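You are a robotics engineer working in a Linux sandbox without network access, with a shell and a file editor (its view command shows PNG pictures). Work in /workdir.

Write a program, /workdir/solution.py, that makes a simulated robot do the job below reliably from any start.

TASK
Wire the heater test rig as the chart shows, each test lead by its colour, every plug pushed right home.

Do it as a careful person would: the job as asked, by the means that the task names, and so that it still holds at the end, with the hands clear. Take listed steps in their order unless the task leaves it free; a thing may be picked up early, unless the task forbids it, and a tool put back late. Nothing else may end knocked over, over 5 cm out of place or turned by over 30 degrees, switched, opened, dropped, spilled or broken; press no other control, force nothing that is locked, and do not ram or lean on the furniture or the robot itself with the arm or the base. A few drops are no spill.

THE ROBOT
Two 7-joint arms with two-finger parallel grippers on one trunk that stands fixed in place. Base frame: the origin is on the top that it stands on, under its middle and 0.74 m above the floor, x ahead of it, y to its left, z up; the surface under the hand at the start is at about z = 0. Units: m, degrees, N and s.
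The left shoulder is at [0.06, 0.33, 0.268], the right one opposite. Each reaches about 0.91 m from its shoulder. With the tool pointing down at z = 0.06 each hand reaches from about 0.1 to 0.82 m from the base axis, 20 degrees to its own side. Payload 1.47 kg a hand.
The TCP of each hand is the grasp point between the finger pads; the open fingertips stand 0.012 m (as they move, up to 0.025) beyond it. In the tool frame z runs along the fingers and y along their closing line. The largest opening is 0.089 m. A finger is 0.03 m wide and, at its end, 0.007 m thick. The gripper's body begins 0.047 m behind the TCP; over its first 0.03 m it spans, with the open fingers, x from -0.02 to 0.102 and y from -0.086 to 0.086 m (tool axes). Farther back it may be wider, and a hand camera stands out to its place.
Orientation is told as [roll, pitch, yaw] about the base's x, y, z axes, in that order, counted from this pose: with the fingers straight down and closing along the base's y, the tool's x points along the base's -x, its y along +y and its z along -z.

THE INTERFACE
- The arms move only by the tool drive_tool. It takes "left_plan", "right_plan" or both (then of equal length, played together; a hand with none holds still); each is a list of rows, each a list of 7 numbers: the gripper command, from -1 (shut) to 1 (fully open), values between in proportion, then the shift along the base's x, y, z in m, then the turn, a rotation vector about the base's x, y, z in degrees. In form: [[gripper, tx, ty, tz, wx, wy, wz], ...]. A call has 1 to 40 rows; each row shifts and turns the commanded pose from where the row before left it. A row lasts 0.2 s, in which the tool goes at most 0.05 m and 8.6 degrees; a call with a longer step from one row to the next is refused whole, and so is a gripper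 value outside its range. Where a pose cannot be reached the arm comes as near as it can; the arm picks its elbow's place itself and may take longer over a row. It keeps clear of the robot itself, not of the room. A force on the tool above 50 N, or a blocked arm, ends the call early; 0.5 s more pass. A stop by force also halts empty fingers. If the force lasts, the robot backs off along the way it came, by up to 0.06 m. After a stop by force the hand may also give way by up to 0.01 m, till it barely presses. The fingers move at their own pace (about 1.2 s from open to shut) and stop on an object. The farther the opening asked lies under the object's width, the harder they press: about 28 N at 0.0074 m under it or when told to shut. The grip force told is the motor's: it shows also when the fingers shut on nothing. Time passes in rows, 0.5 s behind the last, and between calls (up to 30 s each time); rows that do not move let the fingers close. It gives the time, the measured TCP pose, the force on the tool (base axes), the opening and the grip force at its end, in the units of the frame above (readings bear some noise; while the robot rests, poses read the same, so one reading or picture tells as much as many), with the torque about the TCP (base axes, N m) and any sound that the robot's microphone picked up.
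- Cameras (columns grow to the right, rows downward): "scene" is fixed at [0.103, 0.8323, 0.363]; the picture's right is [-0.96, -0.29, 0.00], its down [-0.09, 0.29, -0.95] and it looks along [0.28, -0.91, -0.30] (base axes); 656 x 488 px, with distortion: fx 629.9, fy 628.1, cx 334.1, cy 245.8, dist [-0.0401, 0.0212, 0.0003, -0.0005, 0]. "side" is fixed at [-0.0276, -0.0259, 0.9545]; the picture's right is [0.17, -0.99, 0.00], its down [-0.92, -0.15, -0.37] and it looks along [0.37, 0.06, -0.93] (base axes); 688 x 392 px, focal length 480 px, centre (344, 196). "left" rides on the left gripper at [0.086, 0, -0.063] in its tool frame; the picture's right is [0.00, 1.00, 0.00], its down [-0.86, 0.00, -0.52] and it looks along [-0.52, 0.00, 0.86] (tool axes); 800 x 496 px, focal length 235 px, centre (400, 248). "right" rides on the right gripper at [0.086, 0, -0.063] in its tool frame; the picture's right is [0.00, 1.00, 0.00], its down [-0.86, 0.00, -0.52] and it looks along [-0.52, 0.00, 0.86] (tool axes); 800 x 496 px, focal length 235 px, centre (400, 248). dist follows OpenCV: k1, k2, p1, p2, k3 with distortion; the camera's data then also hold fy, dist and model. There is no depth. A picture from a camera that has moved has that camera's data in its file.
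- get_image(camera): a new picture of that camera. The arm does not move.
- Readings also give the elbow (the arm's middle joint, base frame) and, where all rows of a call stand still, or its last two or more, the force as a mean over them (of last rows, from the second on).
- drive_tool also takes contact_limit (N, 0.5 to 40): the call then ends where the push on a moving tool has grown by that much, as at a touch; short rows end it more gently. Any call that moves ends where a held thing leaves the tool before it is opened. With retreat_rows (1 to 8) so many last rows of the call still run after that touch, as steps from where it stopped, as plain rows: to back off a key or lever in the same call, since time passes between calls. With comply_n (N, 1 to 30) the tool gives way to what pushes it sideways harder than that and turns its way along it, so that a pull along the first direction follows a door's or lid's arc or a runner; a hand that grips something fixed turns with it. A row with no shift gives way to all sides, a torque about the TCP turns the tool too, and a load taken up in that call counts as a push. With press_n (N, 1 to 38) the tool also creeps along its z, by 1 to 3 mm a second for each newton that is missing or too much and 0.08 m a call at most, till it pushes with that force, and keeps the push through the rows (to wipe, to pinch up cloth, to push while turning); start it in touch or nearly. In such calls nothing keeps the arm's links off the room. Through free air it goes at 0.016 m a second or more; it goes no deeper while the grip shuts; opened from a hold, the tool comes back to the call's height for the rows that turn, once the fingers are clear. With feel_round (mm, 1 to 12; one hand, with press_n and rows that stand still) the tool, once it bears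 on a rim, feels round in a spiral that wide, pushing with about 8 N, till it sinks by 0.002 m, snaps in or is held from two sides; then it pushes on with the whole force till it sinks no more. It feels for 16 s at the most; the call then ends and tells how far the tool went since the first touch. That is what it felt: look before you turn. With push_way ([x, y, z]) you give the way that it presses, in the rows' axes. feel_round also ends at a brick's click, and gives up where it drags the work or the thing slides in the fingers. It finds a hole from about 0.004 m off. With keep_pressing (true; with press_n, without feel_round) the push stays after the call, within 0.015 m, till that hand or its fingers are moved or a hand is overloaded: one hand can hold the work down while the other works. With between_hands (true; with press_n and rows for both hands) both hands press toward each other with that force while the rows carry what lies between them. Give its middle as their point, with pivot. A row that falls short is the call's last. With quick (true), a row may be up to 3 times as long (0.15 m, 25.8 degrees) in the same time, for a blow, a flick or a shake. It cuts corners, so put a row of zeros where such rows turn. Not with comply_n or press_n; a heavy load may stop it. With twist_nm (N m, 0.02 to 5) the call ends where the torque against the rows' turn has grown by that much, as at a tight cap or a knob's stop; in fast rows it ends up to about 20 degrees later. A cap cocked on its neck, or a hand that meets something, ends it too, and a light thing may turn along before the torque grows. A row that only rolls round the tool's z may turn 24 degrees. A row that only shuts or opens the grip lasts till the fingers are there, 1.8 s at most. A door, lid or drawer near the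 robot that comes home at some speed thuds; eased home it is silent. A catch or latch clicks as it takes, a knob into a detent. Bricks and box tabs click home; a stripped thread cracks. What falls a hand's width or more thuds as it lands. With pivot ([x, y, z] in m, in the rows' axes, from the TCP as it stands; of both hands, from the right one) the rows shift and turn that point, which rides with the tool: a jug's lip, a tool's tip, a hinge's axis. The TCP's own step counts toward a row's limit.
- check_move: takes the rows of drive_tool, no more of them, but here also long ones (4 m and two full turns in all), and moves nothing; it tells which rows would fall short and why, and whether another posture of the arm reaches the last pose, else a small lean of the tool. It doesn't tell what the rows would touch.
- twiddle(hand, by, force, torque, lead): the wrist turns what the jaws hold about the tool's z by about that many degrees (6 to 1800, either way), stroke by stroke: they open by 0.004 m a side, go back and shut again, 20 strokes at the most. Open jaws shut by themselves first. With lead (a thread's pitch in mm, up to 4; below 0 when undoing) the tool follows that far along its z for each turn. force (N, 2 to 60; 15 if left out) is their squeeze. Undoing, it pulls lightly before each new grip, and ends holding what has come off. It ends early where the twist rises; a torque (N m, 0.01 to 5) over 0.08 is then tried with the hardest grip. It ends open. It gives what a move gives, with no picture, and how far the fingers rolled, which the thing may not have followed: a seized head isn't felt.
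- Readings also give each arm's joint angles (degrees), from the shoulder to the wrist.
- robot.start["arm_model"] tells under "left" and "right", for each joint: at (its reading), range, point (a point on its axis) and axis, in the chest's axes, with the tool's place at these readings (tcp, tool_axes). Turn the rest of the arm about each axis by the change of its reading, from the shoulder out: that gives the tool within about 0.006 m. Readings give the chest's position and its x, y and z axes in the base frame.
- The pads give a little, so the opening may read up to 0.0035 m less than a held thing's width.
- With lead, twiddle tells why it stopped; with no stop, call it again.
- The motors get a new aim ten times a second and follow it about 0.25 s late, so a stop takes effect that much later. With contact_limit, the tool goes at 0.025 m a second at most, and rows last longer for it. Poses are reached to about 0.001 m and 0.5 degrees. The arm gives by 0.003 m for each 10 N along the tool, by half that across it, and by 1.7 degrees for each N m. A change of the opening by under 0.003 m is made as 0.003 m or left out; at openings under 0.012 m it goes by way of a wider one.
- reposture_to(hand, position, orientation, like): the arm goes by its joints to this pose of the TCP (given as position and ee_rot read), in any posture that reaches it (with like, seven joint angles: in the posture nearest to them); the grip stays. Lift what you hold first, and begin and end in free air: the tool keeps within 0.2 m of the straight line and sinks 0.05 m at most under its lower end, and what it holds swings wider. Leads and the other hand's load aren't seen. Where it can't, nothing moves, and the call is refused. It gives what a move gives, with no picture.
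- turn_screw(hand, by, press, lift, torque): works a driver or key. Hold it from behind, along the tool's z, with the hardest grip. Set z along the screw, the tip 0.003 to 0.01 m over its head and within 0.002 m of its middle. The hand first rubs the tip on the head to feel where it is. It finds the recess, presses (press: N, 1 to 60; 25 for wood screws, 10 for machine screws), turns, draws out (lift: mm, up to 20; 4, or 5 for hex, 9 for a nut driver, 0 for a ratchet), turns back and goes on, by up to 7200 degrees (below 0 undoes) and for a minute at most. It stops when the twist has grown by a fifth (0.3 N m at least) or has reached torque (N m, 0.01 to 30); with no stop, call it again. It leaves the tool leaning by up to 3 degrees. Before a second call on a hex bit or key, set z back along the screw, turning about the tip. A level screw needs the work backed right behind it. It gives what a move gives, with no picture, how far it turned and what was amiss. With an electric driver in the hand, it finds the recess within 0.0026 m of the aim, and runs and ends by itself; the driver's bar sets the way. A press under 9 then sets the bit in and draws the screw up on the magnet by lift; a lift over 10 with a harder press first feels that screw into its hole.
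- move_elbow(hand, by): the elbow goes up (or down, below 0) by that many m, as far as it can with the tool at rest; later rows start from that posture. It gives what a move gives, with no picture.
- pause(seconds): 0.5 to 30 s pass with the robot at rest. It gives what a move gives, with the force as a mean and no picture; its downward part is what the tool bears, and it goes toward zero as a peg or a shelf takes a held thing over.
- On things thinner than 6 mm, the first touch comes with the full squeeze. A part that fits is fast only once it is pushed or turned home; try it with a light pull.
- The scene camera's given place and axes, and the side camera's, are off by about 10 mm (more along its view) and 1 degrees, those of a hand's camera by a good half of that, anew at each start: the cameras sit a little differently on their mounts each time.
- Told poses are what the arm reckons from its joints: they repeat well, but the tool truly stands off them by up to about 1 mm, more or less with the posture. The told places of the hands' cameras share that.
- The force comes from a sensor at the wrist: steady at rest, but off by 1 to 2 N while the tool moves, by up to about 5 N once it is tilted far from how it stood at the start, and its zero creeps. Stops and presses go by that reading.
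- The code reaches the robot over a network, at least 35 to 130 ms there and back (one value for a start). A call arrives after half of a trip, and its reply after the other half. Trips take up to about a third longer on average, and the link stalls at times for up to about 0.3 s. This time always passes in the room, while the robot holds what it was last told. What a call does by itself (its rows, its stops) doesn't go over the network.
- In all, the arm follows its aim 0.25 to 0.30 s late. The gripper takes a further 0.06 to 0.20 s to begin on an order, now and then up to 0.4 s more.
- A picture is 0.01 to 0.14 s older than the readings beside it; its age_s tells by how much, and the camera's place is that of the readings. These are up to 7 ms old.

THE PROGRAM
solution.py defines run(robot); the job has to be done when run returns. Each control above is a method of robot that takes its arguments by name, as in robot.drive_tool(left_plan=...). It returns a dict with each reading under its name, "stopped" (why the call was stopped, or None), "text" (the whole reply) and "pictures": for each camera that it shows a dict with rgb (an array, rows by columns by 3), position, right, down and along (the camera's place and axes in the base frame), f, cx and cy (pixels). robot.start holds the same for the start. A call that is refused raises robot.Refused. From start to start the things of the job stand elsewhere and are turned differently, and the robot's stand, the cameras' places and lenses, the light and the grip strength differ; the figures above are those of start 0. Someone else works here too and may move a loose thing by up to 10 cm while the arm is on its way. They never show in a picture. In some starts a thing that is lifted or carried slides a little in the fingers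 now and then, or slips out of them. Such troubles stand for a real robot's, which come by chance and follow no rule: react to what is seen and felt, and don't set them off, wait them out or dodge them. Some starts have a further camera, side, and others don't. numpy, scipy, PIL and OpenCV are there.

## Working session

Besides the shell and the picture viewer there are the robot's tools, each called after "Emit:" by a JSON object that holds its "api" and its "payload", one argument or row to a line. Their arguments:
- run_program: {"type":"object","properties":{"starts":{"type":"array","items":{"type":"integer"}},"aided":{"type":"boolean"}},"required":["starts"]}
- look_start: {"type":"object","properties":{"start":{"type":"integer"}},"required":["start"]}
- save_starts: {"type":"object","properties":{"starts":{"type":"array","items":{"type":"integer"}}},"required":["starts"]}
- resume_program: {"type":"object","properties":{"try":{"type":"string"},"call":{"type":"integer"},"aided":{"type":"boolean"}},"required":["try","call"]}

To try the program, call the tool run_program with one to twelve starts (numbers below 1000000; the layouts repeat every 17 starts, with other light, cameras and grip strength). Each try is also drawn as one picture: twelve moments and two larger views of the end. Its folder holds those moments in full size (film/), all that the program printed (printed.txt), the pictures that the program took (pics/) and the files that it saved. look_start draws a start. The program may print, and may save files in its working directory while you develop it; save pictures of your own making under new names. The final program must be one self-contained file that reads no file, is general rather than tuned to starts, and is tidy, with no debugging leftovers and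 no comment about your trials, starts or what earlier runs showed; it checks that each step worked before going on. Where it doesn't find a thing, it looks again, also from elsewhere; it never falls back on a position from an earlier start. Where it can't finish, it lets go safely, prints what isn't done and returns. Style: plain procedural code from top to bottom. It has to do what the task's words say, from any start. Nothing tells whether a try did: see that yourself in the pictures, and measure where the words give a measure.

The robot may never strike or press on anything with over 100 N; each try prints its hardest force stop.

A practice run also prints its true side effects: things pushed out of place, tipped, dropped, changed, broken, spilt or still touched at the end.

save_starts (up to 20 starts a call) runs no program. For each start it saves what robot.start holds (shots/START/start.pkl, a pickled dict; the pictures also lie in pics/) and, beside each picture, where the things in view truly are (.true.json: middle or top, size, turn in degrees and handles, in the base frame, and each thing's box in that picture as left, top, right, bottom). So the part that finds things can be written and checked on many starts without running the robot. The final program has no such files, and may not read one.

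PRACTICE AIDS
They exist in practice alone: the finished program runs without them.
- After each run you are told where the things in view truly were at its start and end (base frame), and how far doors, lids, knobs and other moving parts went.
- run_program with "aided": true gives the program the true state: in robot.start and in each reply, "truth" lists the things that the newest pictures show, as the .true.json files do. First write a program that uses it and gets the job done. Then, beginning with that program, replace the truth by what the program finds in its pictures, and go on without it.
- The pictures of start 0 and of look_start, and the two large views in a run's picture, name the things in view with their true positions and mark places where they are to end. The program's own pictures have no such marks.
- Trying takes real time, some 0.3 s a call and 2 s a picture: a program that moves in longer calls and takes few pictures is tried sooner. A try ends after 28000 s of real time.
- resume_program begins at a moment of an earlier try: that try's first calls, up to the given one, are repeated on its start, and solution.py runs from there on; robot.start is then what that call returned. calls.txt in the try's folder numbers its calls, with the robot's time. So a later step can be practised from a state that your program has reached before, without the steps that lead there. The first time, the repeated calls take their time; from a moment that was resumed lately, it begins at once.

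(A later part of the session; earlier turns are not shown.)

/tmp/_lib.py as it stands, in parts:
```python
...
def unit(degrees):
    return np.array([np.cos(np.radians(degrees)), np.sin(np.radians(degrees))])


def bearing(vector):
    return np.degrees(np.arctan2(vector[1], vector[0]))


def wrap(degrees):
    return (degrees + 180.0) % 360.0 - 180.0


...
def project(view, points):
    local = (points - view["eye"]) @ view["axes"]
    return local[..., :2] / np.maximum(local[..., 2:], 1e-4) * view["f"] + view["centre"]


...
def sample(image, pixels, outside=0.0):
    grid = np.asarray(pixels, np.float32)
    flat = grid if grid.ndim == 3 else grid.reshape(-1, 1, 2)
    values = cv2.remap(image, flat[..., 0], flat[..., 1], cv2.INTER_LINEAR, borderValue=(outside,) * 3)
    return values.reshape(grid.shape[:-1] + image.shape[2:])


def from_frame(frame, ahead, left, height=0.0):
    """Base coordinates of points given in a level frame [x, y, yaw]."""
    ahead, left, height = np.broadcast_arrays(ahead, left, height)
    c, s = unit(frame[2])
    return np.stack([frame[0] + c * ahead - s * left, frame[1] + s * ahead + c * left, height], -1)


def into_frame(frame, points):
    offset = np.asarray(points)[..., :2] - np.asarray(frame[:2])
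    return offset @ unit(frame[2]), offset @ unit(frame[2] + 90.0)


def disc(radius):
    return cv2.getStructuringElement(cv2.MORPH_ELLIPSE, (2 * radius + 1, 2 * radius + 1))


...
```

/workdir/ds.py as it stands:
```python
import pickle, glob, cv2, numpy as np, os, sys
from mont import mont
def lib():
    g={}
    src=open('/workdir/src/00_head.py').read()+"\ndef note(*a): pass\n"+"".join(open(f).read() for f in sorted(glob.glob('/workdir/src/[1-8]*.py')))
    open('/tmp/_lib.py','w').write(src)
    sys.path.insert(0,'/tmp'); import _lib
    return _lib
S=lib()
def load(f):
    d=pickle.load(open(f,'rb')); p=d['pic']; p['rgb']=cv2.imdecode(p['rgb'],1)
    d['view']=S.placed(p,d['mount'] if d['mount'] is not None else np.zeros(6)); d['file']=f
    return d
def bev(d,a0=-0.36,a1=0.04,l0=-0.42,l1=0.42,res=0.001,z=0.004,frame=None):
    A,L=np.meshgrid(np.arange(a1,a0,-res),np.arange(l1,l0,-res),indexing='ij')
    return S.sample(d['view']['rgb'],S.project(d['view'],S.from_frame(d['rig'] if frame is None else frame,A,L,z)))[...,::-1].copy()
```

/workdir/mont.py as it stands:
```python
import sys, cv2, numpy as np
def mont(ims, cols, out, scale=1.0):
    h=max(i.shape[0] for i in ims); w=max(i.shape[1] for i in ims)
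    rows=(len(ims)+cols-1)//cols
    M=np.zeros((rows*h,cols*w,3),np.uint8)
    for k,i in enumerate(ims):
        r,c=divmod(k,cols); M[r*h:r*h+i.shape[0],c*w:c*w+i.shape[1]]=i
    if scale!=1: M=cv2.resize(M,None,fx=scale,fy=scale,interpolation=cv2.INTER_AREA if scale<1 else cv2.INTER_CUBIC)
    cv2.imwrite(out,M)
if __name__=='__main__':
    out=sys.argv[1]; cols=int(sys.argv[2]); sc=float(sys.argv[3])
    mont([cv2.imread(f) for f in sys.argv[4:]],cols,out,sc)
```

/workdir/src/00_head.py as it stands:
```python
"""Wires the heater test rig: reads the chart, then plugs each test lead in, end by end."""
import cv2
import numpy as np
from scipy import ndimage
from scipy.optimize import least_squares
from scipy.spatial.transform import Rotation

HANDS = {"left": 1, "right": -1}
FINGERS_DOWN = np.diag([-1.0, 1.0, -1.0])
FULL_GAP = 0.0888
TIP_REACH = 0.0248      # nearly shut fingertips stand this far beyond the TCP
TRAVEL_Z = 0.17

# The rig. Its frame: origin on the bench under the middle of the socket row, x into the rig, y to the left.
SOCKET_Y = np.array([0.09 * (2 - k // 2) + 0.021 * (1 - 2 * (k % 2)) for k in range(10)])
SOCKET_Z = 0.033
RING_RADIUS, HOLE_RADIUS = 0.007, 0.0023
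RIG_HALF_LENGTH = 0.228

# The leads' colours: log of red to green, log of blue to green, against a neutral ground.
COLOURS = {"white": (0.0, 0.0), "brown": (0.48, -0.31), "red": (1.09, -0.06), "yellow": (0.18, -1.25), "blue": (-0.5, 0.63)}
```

View /workdir/v/a.png

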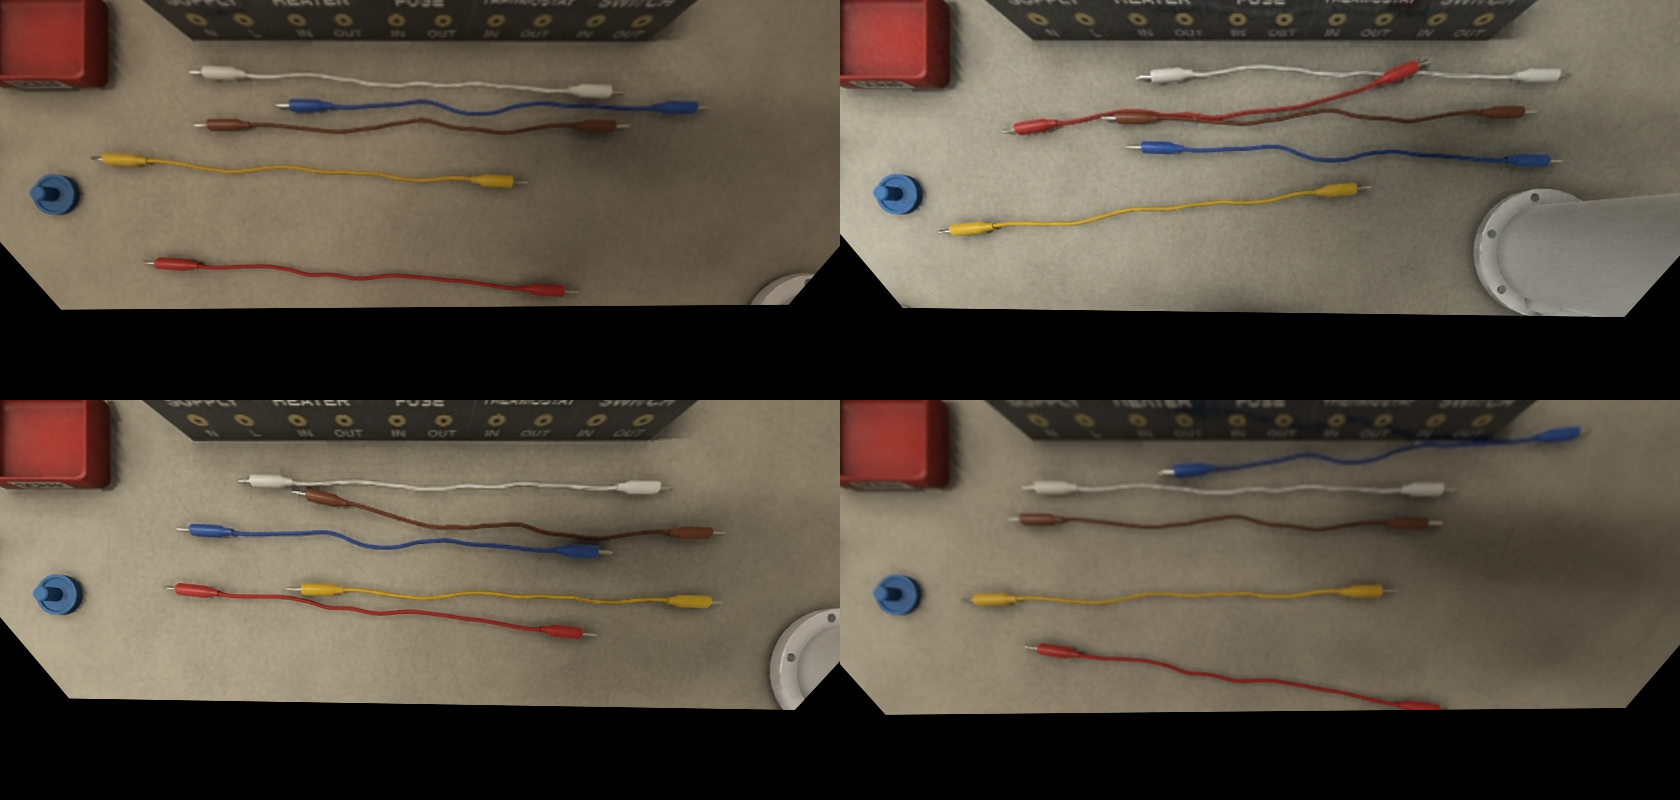

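```bash
cd /workdir && python3 - <<'E'
from ds import *
ims=[]
for s in (0,8,10,16):
    fs=sorted(glob.glob(f'runs/006_start{s}/*close*'))
    for f in fs[:2]+fs[-4:]:
        d=load(f); p=d['pose']
        ims.append(bev(d,-0.075,0.05,-0.04,0.04,0.0003,0.006,frame=[p[0],p[1],p[3]]))
mont(ims,8,'v/a.png',0.75)
d=load('runs/006_start0/p009_close_white.pkl'); cv2.imwrite('v/b.png',d['view']['rgb'][::-1,::-1,::-1])
E
```

```text
(no output)
```

View /workdir/v/a.png

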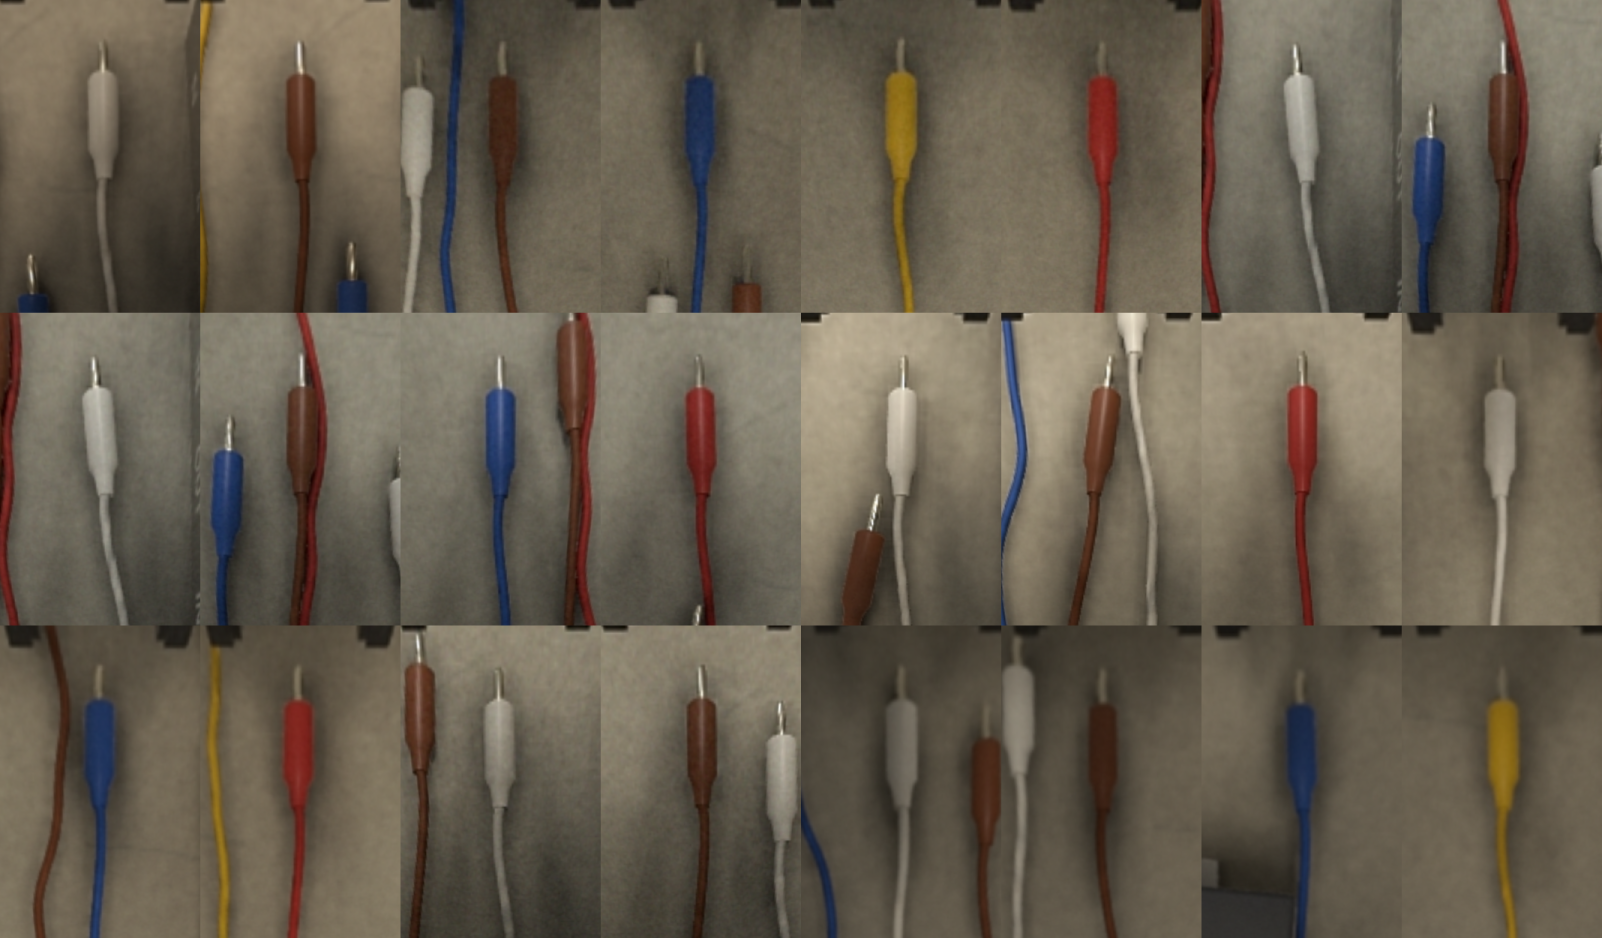

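View /workdir/v/b.png

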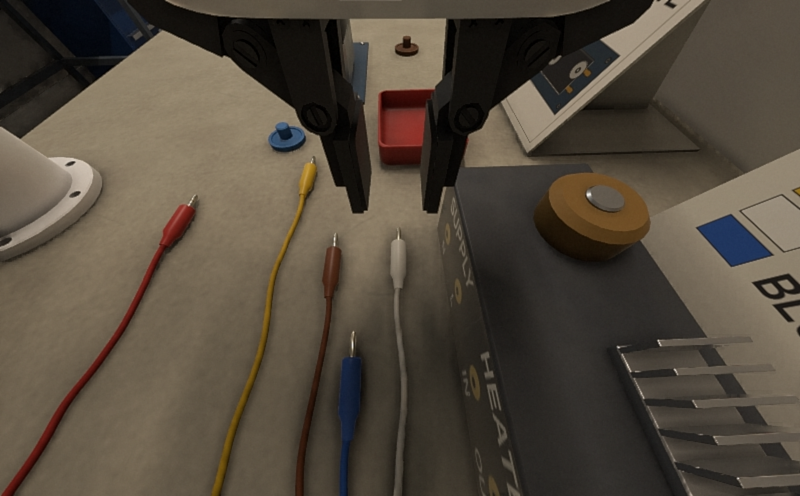

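```bash
cd /workdir && cat > t_col.py <<'E'
from ds import *
from collections import defaultdict
R=defaultdict(list)
for f in sorted(glob.glob('runs/006_*/*over*')+glob.glob('runs/006_*/*close*')):
    d=load(f)
    for t in d['truth']:
        if 'plug' not in t['name']: continue
        c=t['centre']
        if 'close' in f and np.hypot(c[0]-d['pose'][0],c[1]-d['pose'][1])>0.01: continue
        b=bev(d,-0.04,0.04,-0.04,0.04,0.001,0.006,frame=[c[0],c[1],0])[...,::-1].astype('f4')
        if (b.max(2)==0).mean()>0.1: continue
        g=np.median(b[18:63,18:63].reshape(-1,3),0)
        r=np.log((b[38:43,38:43].mean((0,1))+6)/(g+6))
        R[t['name'].split()[0],'close' in f].append([r[0]-r[1],r[2]-r[1],r[1]])
        R['g','close' in f].append([np.log(g[0]/g[1]),np.log(g[2]/g[1]),g[1]])
np.set_printoptions(precision=2,suppress=True,linewidth=200)
for k in sorted(R): print(k,len(R[k]),*np.percentile(R[k],[0,5,50,95,100],axis=0).T)
E
python3 t_col.py; python3 - <<'E'
import pickle
s=pickle.load(open('/workdir/shots/0/start.pkl','rb'))
m=s['arm_model']['right']
for k in m: print(k,m[k])
E
```

```text
('blue', False) 70 [-0.53 -0.51 -0.43 -0.3  -0.26] [0.42 0.46 0.55 0.62 0.64] [-0.55 -0.51 -0.34 -0.14 -0.07]
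('blue', True) 14 [-0.53 -0.53 -0.33 -0.3  -0.29] [0.45 0.46 0.51 0.56 0.56] [-0.52 -0.48 -0.34 -0.21 -0.19]
('brown', False) 70 [0.25 0.28 0.37 0.44 0.45] [-0.29 -0.26 -0.19 -0.05 -0.05] [-0.7  -0.65 -0.5  -0.33 -0.27]
('brown', True) 14 [0.3  0.3  0.33 0.43 0.44] [-0.31 -0.3  -0.12 -0.08 -0.08] [-0.68 -0.68 -0.49 -0.36 -0.31]
('g', False) 324 [0.03 0.05 0.11 0.18 0.22] [-0.39 -0.31 -0.18 -0.07  0.12] [ 52.  62. 100. 136. 161.]
('g', True) 63 [0.03 0.06 0.11 0.22 0.26] [-0.38 -0.32 -0.18 -0.06  0.04] [ 55.   66.   90.  121.5 138. ]
('red', False) 47 [0.61 0.65 0.77 0.96 0.98] [-0.03 -0.01  0.04  0.11  0.15] [-0.84 -0.8  -0.67 -0.5  -0.48]
('red', True) 9 [0.65 0.67 0.73 0.98 1.  ] [-0.   -0.    0.03  0.09  0.1 ] [-0.78 -0.77 -0.64 -0.54 -0.49]
('white', False) 70 [-0.04 -0.04 -0.03 -0.02 -0.01] [0.04 0.05 0.06 0.07 0.08] [0.28 0.3  0.41 0.54 0.6 ]
('white', True) 17 [-0.04 -0.03 -0.02 -0.01 -0.01] [-0.01  0.03  0.06  0.07  0.07] [0.21 0.25 0.34 0.47 0.5 ]
('yellow', False) 67 [0.11 0.11 0.13 0.17 0.18] [-1.1  -1.07 -0.82 -0.64 -0.62] [0.03 0.12 0.17 0.28 0.3 ]
('yellow', True) 9 [0.09 0.1  0.15 0.17 0.17] [-1.13 -1.11 -1.03 -0.67 -0.66] [0.08 0.09 0.25 0.32 0.34]
at [73.3, -13.93, -41.97, 116.63, -9.61, 73.96, -145.09]
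range [[-175.0, 175.0], [-116.0, 118.0], [-175.0, 175.0], [-3.0, 181.0], [-175.0, 175.0], [-95.0, 178.0], [-175.0, 175.0]]
point [[0.06, -0.33, 0.0], [0.06, -0.33, 0.0], [0.0397, -0.3976, 0.2844], [0.0842, -0.3714, 0.2938], [0.3791, -0.1818, 0.2731], [0.3791, -0.1818, 0.2731], [0.4416, -0.1383, 0.1762]]
axis [[0.0, 0.0, 1.0], [-0.9578, 0.2873, 0.0], [-0.0692, -0.2306, 0.9706], [-0.5256, 0.8353, 0.161], [0.7889, 0.5495, -0.2751], [-0.5714, 0.8207, 0.0005], [0.0007, 0.0012, -1.0]]
slides [False, False, False, False, False, False, False]
tcp [0.4417, -0.1381, 0.0264]
tool_axes [[-1.0, 0.0011, -0.0007], [0.0011, 1.0, 0.0012], [0.0007, 0.0012, -1.0]]
```

```bash
cd /workdir && python3 - <<'E'
from ds import *
d=load('runs/006_start10/p009_close_white.pkl'); p=d['pose']; print(d['gap'])
ims=[]
for back in (0.008,0.016):
    H,L=np.meshgrid(np.arange(0.085,-0.01,-0.0002),np.arange(0.07,-0.07,-0.0002),indexing='ij')
    im=S.sample(d['view']['rgb'],S.project(d['view'],S.from_frame([p[0],p[1],p[3]],-back,L,p[2]-0.0248+H)))[...,::-1].astype('f4')
    im=np.clip((im/255)**0.5*280,0,255).astype('u1').copy()
    for h in range(0,81,10):
        r=int((0.085-h/1000)/0.0002); cv2.line(im,(0,r),(700,r),(0,200,0),1); cv2.putText(im,str(h),(2,r),0,0.4,(0,0,255),1)
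    for l in range(-60,61,10):
        c=int((0.07-l/1000)/0.0002); cv2.line(im,(c,0),(c,500),(0,200,0),1); cv2.putText(im,str(l),(c,465),0,0.4,(0,0,255),1)
    ims.append(im)
mont(ims,2,'v/a.png')
E
```

```text
0.0259
```

View /workdir/v/a.png

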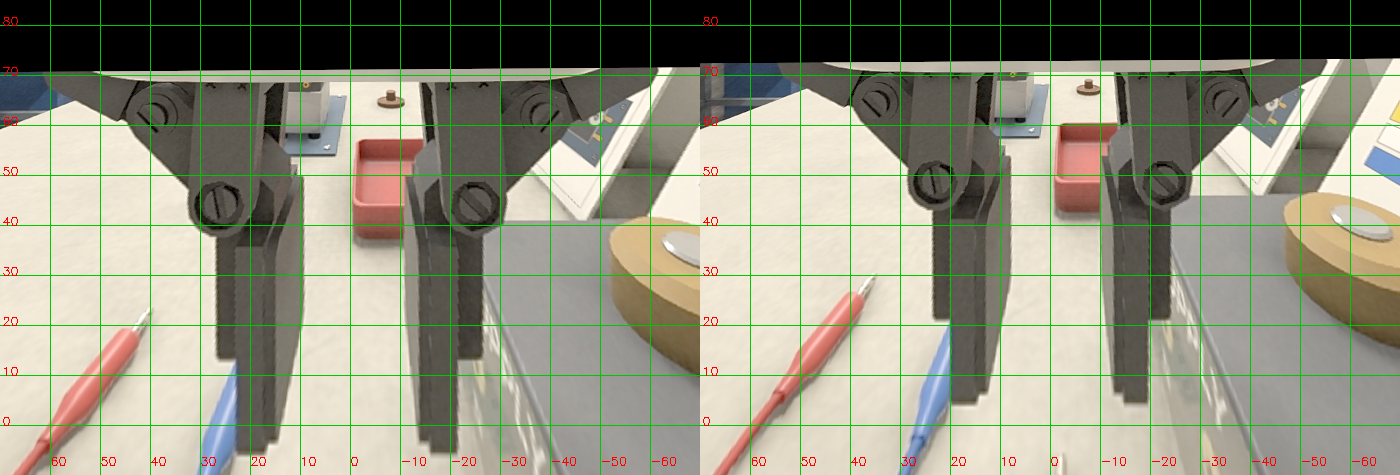

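```bash
cd /workdir && cat >> src/00_head.py <<'E'

# A plug, along its axis from its middle.
PIN_TIP, BODY_FRONT, BODY_BACK, PLUG_BACK = 0.027, 0.013, -0.015, -0.027
PLUG_RADIUS, CORD_RADIUS = 0.006, 0.002
E
cat > src/30_plugs.py <<'E'


# ---------------------------------------------------------------- the leads
# A plug's place is a level frame [x, y, heading of its pin].

def plan_view(view, frame, depth, width, cell, height=PLUG_RADIUS):
    """The bench around a frame as seen from straight above, with how much of each lead's colour each cell shows."""
    ahead, left = np.arange(-depth / 2, depth / 2, cell), np.arange(-width / 2, width / 2, cell)
    pixels = project(view, from_frame(frame, ahead[:, None], left[None, :], height))
    rows, columns = view["rgb"].shape[:2]
    seen = ((pixels > 1.0) & (pixels < [columns - 2.0, rows - 2.0])).all(-1)
    image = sample(view["rgb"], np.clip(pixels, 0.0, [columns - 1.0, rows - 1.0]))
    coarse = cv2.resize(image, None, fx=cell / 0.003, fy=cell / 0.003, interpolation=cv2.INTER_AREA)
    ground = cv2.resize(cv2.medianBlur(coarse, 17), image.shape[1::-1]).astype(np.float32)
    ratio = np.log((cv2.GaussianBlur(image.astype(np.float32), (0, 0), 0.7) + 6.0) / (ground + 6.0))
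    red, blue, light = ratio[..., 0] - ratio[..., 1], ratio[..., 2] - ratio[..., 1], ratio.min(-1)
    deep_red = cv2.dilate(red, disc(round(0.0016 / cell))) > 0.53
    shares = {"white": light / 0.25, "brown": (red + 0.17 * np.minimum(blue, 0.0)) / 0.28 * ~deep_red, "red": red / 0.65 * deep_red,
              "yellow": -(blue + np.maximum(red, 0.0)) / 0.55, "blue": (blue - red) / 0.75}
    layers = {name: (np.clip(1.25 * share - 0.25, 0.0, 1.0) * seen).astype(np.float32) for name, share in shares.items()}
    layers["unseen"] = (~seen).astype(np.float32)
    return {"frame": frame, "corner": np.array([left[0], ahead[0]]), "cell": cell, "layers": layers, "image": image}


def read_plan(plan, layer, points, outside=0.0):
    ahead, left = into_frame(plan["frame"], points)
    return sample(layer, (np.stack([left, ahead], -1) - plan["corner"]) / plan["cell"], outside)


def spread(places, ahead, left):
    """Points given in a plug's own frame, for each of many places: an array of places by points by x and y."""
    places = np.asarray(places, float).reshape(-1, 3)
    c, s = unit(places[:, 2:])
    return np.stack([places[:, :1] + c * ahead - s * left, places[:, 1:2] + s * ahead + c * left], -1)


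def lattice(*ticks):
    return np.stack([axis.ravel() for axis in np.meshgrid(*ticks, indexing="ij")])


def likeness(plan, colour, places):
    """How much what lies at each place looks like a plug of that colour with the start of its cord, up to 1."""
    ahead, left = lattice(np.arange(-0.040, 0.0211, 0.002), np.arange(-0.0105, 0.011, 0.0015))
    radius = np.interp(ahead, [PLUG_BACK - 0.001, PLUG_BACK + 0.001, BODY_BACK], [CORD_RADIUS, 0.0036, PLUG_RADIUS])
    inside = np.minimum(radius - np.abs(left), BODY_FRONT + 0.0015 - ahead)
    shape = np.clip(0.5 + inside / 0.002, 0.0, 1.0)
    counts = (ahead < BODY_FRONT + 0.002) | (np.abs(left) > 0.0025) | (colour != "white")
    shape = shape[counts] - shape[counts].mean()
    shown = read_plan(plan, plan["layers"][colour], spread(places, ahead[counts], left[counts]))
    shown -= shown.mean(1, keepdims=True)
    return 2.0 * (shown @ shape) / ((shown ** 2).sum(1) + shape @ shape)


def settle(plan, colour, place, shift, turn, rounds):
    """Moves a place, in ever smaller steps, to where it fits a plug best. Gives the place and its likeness."""
    steps = lattice(*[[-1.0, 0.0, 1.0]] * 3).T
    for _ in range(rounds):
        shifts = spread(place, steps[:, 0] * shift, steps[:, 1] * shift / 2.0)[0]
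        trials = np.column_stack([shifts, place[2] + steps[:, 2] * turn])
        scores = likeness(plan, colour, trials)
        place, shift, turn = trials[scores.argmax()], shift * 0.65, turn * 0.65
    return place, scores.max()


def find_plugs(plan, colour):
    """Places that look like a plug of that colour, each with its likeness, the likeliest first."""
    bulk = cv2.GaussianBlur(plan["layers"][colour], (0, 0), 0.004 / plan["cell"])
    peaks = np.argwhere((bulk > 0.45) & (bulk >= ndimage.maximum_filter(bulk, round(0.012 / plan["cell"]))))
    found = []
    for peak in sorted(peaks, key=lambda cell: -bulk[tuple(cell)])[:60]:
        left, ahead = plan["corner"] + peak[::-1] * plan["cell"]
        along, headings = lattice(np.arange(-0.012, 0.0121, 0.004), np.arange(0.0, 360.0, 12.0))
        trials = np.column_stack([from_frame(plan["frame"], ahead, left)[:2] + (along * unit(headings)).T, headings])
        best = trials[likeness(plan, colour, trials).argmax()]
        turned = np.r_[best[:2] - 0.008 * unit(best[2]), best[2] + 180.0]
        found.append(max((settle(plan, colour, start, 0.003, 5.0, 8) for start in (best, turned)), key=lambda fit: fit[1]))
    plugs = []
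    for place, score in sorted(found, key=lambda fit: -fit[1]):
        if score > 0.5 and all(np.linalg.norm(place[:2] - other[:2]) > 0.012 for other, _ in plugs):
            plugs.append((place, score))
    return plugs
E
cat > t_plug.py <<'E'
from ds import *
import time
from collections import defaultdict
R=defaultdict(list); t0=time.time(); n=0
for f in sorted(glob.glob('runs/006_*/*over*')+glob.glob('runs/006_*/*close*')):
    d=load(f); close='close' in f; p=d['pose']; n+=1
    if close: plan=S.plan_view(d['view'],[*(p[:2]-0.03*S.unit(p[3])),p[3]],0.18,0.14,0.0005)
    else: plan=S.plan_view(d['view'],[*S.from_frame(d['rig'],-0.15,0)[:2],d['rig'][2]],0.46,0.96,0.001)
    for col in ([f.split('_')[-1][:-4]] if close else S.COLOURS):
        T=[np.array(t['centre']) for t in d['truth'] if t['name']==col+' banana plug']
        got=set()
        for pl,sc in S.find_plugs(plan,col):
            a,l=S.into_frame(d['rig'],pl)
            if a>-0.004 and abs(l)<0.26: continue
            k=[i for i,t in enumerate(T) if np.linalg.norm(t[:2]-pl[:2])<0.011]
            if k:
                got.add(k[0]); e=S.into_frame(pl,T[k[0]]); hd=S.wrap(pl[2]-(p[3] if close else S.bearing(T[k[0]]-T[k[0]-1]))) if close or len(T)==2 else 0
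                R[col,close].append([sc,e[0]*1e3,e[1]*1e3,hd])
            elif sc>0.58: print('false',f[9:],col,round(sc,2),np.round([a,l],3))
        for i,t in enumerate(T):
            if i not in got and (not close or np.linalg.norm(t[:2]-p[:2])<0.02): print('missed',f[9:],col,np.round(S.into_frame(d['rig'],t),3))
np.set_printoptions(precision=2,suppress=True,linewidth=200)
for k in sorted(R): print(k,len(R[k]),*np.percentile(R[k],[0,5,50,100],axis=0).T)
print((time.time()-t0)/n)
E
python3 t_plug.py | tail -50
```

```text
false start8/p007_over.pkl brown 0.75 [0.045 0.354]
false start8/p007_over.pkl red 0.7 [-0.078  0.052]
false start8/p007_over.pkl red 0.63 [-0.074  0.124]
false start8/p007_over.pkl red 0.61 [-0.075  0.094]
false start8/p007_over.pkl red 0.6 [0.045 0.44 ]
false start8/p008_over.pkl white 0.75 [-0.161 -0.255]
false start8/p008_over.pkl white 0.71 [-0.229 -0.224]
false start8/p008_over.pkl white 0.65 [-0.244 -0.233]
false start8/p008_over.pkl white 0.61 [-0.155 -0.292]
false start8/p008_over.pkl brown 0.69 [-0.034  0.317]
false start8/p008_over.pkl brown 0.67 [0.044 0.346]
false start8/p008_over.pkl brown 0.59 [0.034 0.32 ]
false start8/p008_over.pkl brown 0.58 [0.011 0.319]
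false start8/p008_over.pkl red 0.76 [0.046 0.377]
false start8/p008_over.pkl red 0.68 [-0.078  0.045]
false start8/p008_over.pkl red 0.66 [-0.078  0.063]
false start8/p009_close_white.pkl white 0.84 [-0.096  0.038]
false start8/p012_close_red.pkl red 0.61 [-0.074  0.12 ]
false start8/p019_over.pkl white 0.71 [-0.174 -0.237]
false start8/p019_over.pkl white 0.71 [-0.244 -0.231]
false start8/p019_over.pkl white 0.67 [-0.231 -0.225]
false start8/p019_over.pkl brown 0.72 [0.045 0.352]
false start8/p019_over.pkl brown 0.67 [-0.041  0.333]
false start8/p019_over.pkl brown 0.6 [0.022 0.318]
false start8/p019_over.pkl red 0.69 [-0.078  0.062]
false start8/p019_over.pkl red 0.61 [0.047 0.436]
false start8/p020_over.pkl white 0.74 [0.021 0.28 ]
false start8/p020_over.pkl white 0.7 [-0.258 -0.443]
false start8/p020_over.pkl white 0.68 [-0.175 -0.235]
false start8/p020_over.pkl white 0.67 [-0.163 -0.249]
false start8/p020_over.pkl white 0.66 [0.053 0.322]
false start8/p020_over.pkl white 0.64 [-0.235 -0.224]
false start8/p020_over.pkl white 0.59 [-0.195 -0.223]
false start8/p020_over.pkl brown 0.73 [0.044 0.389]
false start8/p020_over.pkl brown 0.68 [0.044 0.358]
false start8/p020_over.pkl brown 0.65 [-0.041  0.332]
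false start8/p020_over.pkl red 0.66 [-0.079  0.043]
false start8/p020_over.pkl red 0.64 [-0.078  0.059]
false start8/p020_over.pkl red 0.64 [0.042 0.447]
('blue', False) 70 [0.95 0.96 0.98 0.98] [-4.74 -1.98  0.84  4.13] [-4.79 -2.6   0.2   3.37] [-7.03 -5.91 -1.41 10.98]
('blue', True) 14 [0.97 0.97 0.98 0.98] [-2.88 -1.5   0.14  1.31] [-1.84 -1.01  0.14  1.89] [-4.42 -3.2  -0.47 11.1 ]
('brown', False) 70 [0.75 0.87 0.97 0.98] [-3.67 -1.81  0.84  3.39] [-3.2  -2.06  0.16  3.12] [-8.2  -7.05 -0.13  4.81]
('brown', True) 14 [0.87 0.93 0.97 0.98] [-0.88 -0.86  0.21  1.39] [-1.22 -1.06  0.11  2.  ] [-6.77 -3.49 -0.12  5.29]
('red', False) 65 [0.72 0.95 0.98 0.98] [-6.03 -2.86  0.75  5.95] [-4.08 -2.52 -0.07  2.7 ] [-3.24 -2.15  0.18 16.43]
('red', True) 9 [0.96 0.97 0.98 0.98] [-1.06 -0.83  0.07  1.23] [-0.2  -0.15  0.11  2.22] [-3.4  -2.53  0.62  1.06]
('white', False) 70 [0.88 0.89 0.95 0.99] [-4.58 -2.98 -0.21  3.9 ] [-4.92 -3.31 -0.33  3.61] [-9.44 -6.84  1.75  9.87]
('white', True) 17 [0.79 0.82 0.9  0.95] [-3.17 -1.8  -0.3   0.94] [-2.38 -1.43 -0.21  1.82] [-7.12 -3.23 -0.2   6.61]
('yellow', False) 69 [0.95 0.96 0.97 0.98] [-2.72 -1.64  0.98  3.45] [-3.28 -2.02 -0.07  2.42] [-3.41 -1.97 -0.35  1.11]
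('yellow', True) 9 [0.97 0.98 0.98 0.98] [-0.89 -0.73 -0.1   0.99] [-0.84 -0.84  0.36  1.62] [-1.39 -1.39 -0.74  1.18]
0.1869725378192201
```

```bash
cd /workdir && sed -i 's/elif sc>0.58/elif sc>0.78/; s/^                R\[col,close\].append(\(.*\))$/                R[col,close].append(\1); Q[f.split("\/")[1],d["hand"],close].append([e[0]*1e3,e[1]*1e3])/; s/^R=defaultdict(list);/R=defaultdict(list); Q=defaultdict(list);/' t_plug.py && cat >> t_plug.py <<'E'
for k in sorted(Q):
    if k[2]: print(k,len(Q[k]),np.mean(Q[k],0),np.std(Q[k],0))
E
python3 t_plug.py | grep -v "^('[a-z]*', " ; grep -h "^calib" runs/006_start{0,7}/log.txt
```

```text
false start0/p007_over.pkl white 0.87 [-0.252 -0.357]
false start0/p008_over.pkl brown 0.8 [0.009 0.321]
false start0/p020_over.pkl white 0.88 [-0.244 -0.364]
false start1/p007_over.pkl white 0.87 [-0.252 -0.188]
false start1/p007_over.pkl white 0.78 [-0.248 -0.223]
false start1/p008_over.pkl white 0.87 [-0.252 -0.19 ]
false start1/p018_over.pkl white 0.84 [-0.25  -0.187]
false start1/p019_over.pkl white 0.85 [-0.248 -0.223]
false start1/p019_over.pkl white 0.8 [-0.251 -0.185]
missed start1/p019_over.pkl yellow [-0.226  0.28 ]
false start10/p008_over.pkl brown 0.8 [0.044 0.349]
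false start11/p019_over.pkl white 0.83 [-0.252 -0.409]
false start11/p019_over.pkl white 0.81 [-0.253 -0.375]
missed start15/p006_over.pkl red [-0.188 -0.319]
false start15/p019_over.pkl brown 0.78 [0.042 0.391]
false start16/p007_over.pkl brown 0.78 [0.044 0.372]
false start16/p008_over.pkl red 0.8 [0.046 0.392]
false start6/p007_over.pkl white 0.78 [-0.239 -0.273]
missed start6/p007_over.pkl red [-0.275 -0.182]
false start6/p008_over.pkl white 0.81 [-0.196 -0.293]
false start6/p008_over.pkl brown 0.8 [0.047 0.35 ]
missed start6/p008_over.pkl red [-0.275 -0.182]
false start6/p009_close_white.pkl white 0.79 [-0.091  0.062]
false start6/p018_over.pkl white 0.8 [-0.19 -0.3 ]
missed start6/p018_over.pkl red [-0.275 -0.182]
missed start6/p019_over.pkl red [-0.275 -0.182]
false start7/p007_over.pkl white 0.79 [-0.216 -0.399]
false start8/p009_close_white.pkl white 0.84 [-0.096  0.038]
0.20075159170189683
('006_start0', 'left', True) 4 [-0.55  0.31] [0.2  0.16]
('006_start0', 'right', True) 5 [0.17 0.68] [0.47 0.49]
('006_start1', 'left', True) 4 [-0.44  0.11] [0.31 0.59]
('006_start1', 'right', True) 1 [-0.03  1.54] [0. 0.]
('006_start10', 'left', True) 5 [ 0.08 -0.05] [0.47 0.47]
('006_start10', 'right', True) 3 [0.1  0.28] [0.12 0.21]
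('006_start11', 'left', True) 3 [ 0.87 -0.2 ] [0.65 0.17]
('006_start11', 'right', True) 5 [ 0.89 -1.01] [0.32 0.53]
('006_start15', 'left', True) 5 [0.21 0.09] [0.46 0.44]
('006_start15', 'right', True) 5 [-1.66  1.91] [1.15 0.2 ]
('006_start16', 'left', True) 3 [-0.59 -0.32] [0.12 0.66]
('006_start16', 'right', True) 4 [0.05 0.8 ] [0.96 0.63]
('006_start6', 'left', True) 3 [ 0.16 -1.39] [0.32 0.75]
('006_start6', 'right', True) 2 [0.24 0.11] [0.25 0.02]
('006_start7', 'left', True) 4 [0.97 0.02] [0.53 0.53]
('006_start7', 'right', True) 3 [ 0.41 -0.51] [0.54 0.26]
('006_start8', 'left', True) 4 [-0.49 -0.34] [0.3  0.28]
calib left 10 [-0.      0.0002 -0.0001 -0.0002 -0.0001 -0.0002] [ 0.4035  0.0163 -7.7171] 0.08
calib left 8 [-0.0001 -0.0018 -0.0001 -0.008   0.0028 -0.0017] [ 0.4039  0.0169 -7.5216] 0.11
calib left 7 [-0.0032 -0.0015 -0.0002 -0.0067  0.0027 -0.0013] [ 0.4034  0.0137 -7.5545] 0.12
calib left 10 [-0.0048  0.0009  0.0002 -0.001   0.0113 -0.0072] [ 0.4046  0.015  -6.9332] 0.54
calib left 6 [-0.005   0.0004  0.0001 -0.0029  0.0115 -0.0077] [ 0.4045  0.0148 -6.9277] 0.52
calib right 10 [ 0.      0.0011 -0.0006 -0.0006 -0.0048 -0.0092] [ 0.4021  0.0112 -8.21  ] 0.13
calib right 8 [-0.0005 -0.0002 -0.0005 -0.0062  0.0064 -0.0173] [ 0.4027  0.0133 -7.3646] 0.18
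calib right 6 [-0.0001  0.0011  0.0004 -0.0048  0.0075 -0.0162] [ 0.4042  0.014  -7.444 ] 0.26
calib right 10 [-0.0003  0.0008  0.0005 -0.0054  0.0083 -0.0172] [ 0.4039  0.014  -7.3469] 0.25
calib right 6 [-0.0002  0.0009  0.0004 -0.0046  0.008  -0.0172] [ 0.4039  0.0141 -7.38  ] 0.25
calib left 10 [ 0.      0.0002 -0.0001 -0.0003 -0.0048 -0.0093] [ 4.13200e-01 -8.60000e-03 -1.13877e+01] 0.12
calib left 8 [ 0.0005 -0.0032 -0.0033 -0.0068 -0.0077 -0.0112] [ 4.09800e-01 -8.60000e-03 -1.13786e+01] 0.23
calib left 7 [-0.0027 -0.0021 -0.0051  0.0028 -0.0082 -0.0077] [ 4.06900e-01 -1.10000e-02 -1.16973e+01] 0.44
calib left 10 [-0.0001 -0.0026 -0.0051  0.0018 -0.0159 -0.0015] [ 4.06300e-01 -1.09000e-02 -1.23336e+01] 0.55
calib left 5 [-0.0006 -0.0031 -0.0055  0.0014 -0.0146 -0.0034] [ 4.05800e-01 -1.12000e-02 -1.21504e+01] 0.55
calib right 10 [-0.      0.0008 -0.0005 -0.0006  0.0002  0.0003] [ 4.06600e-01 -1.00000e-02 -1.16422e+01] 0.05
calib right 8 [-0.0001  0.0018 -0.0001  0.0024 -0.0005  0.0001] [ 4.06800e-01 -1.03000e-02 -1.16725e+01] 0.12
calib right 6 [ 0.0003  0.0025 -0.0001  0.0045  0.     -0.0001] [ 4.07100e-01 -9.90000e-03 -1.16419e+01] 0.12
calib right 10 [ 0.0019  0.0025 -0.      0.0042 -0.005   0.0046] [ 4.07300e-01 -1.00000e-02 -1.20684e+01] 0.28
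calib right 5 [ 0.0015  0.0029  0.0002  0.0048 -0.0042  0.0035] [ 4.07500e-01 -1.03000e-02 -1.19748e+01] 0.29
```

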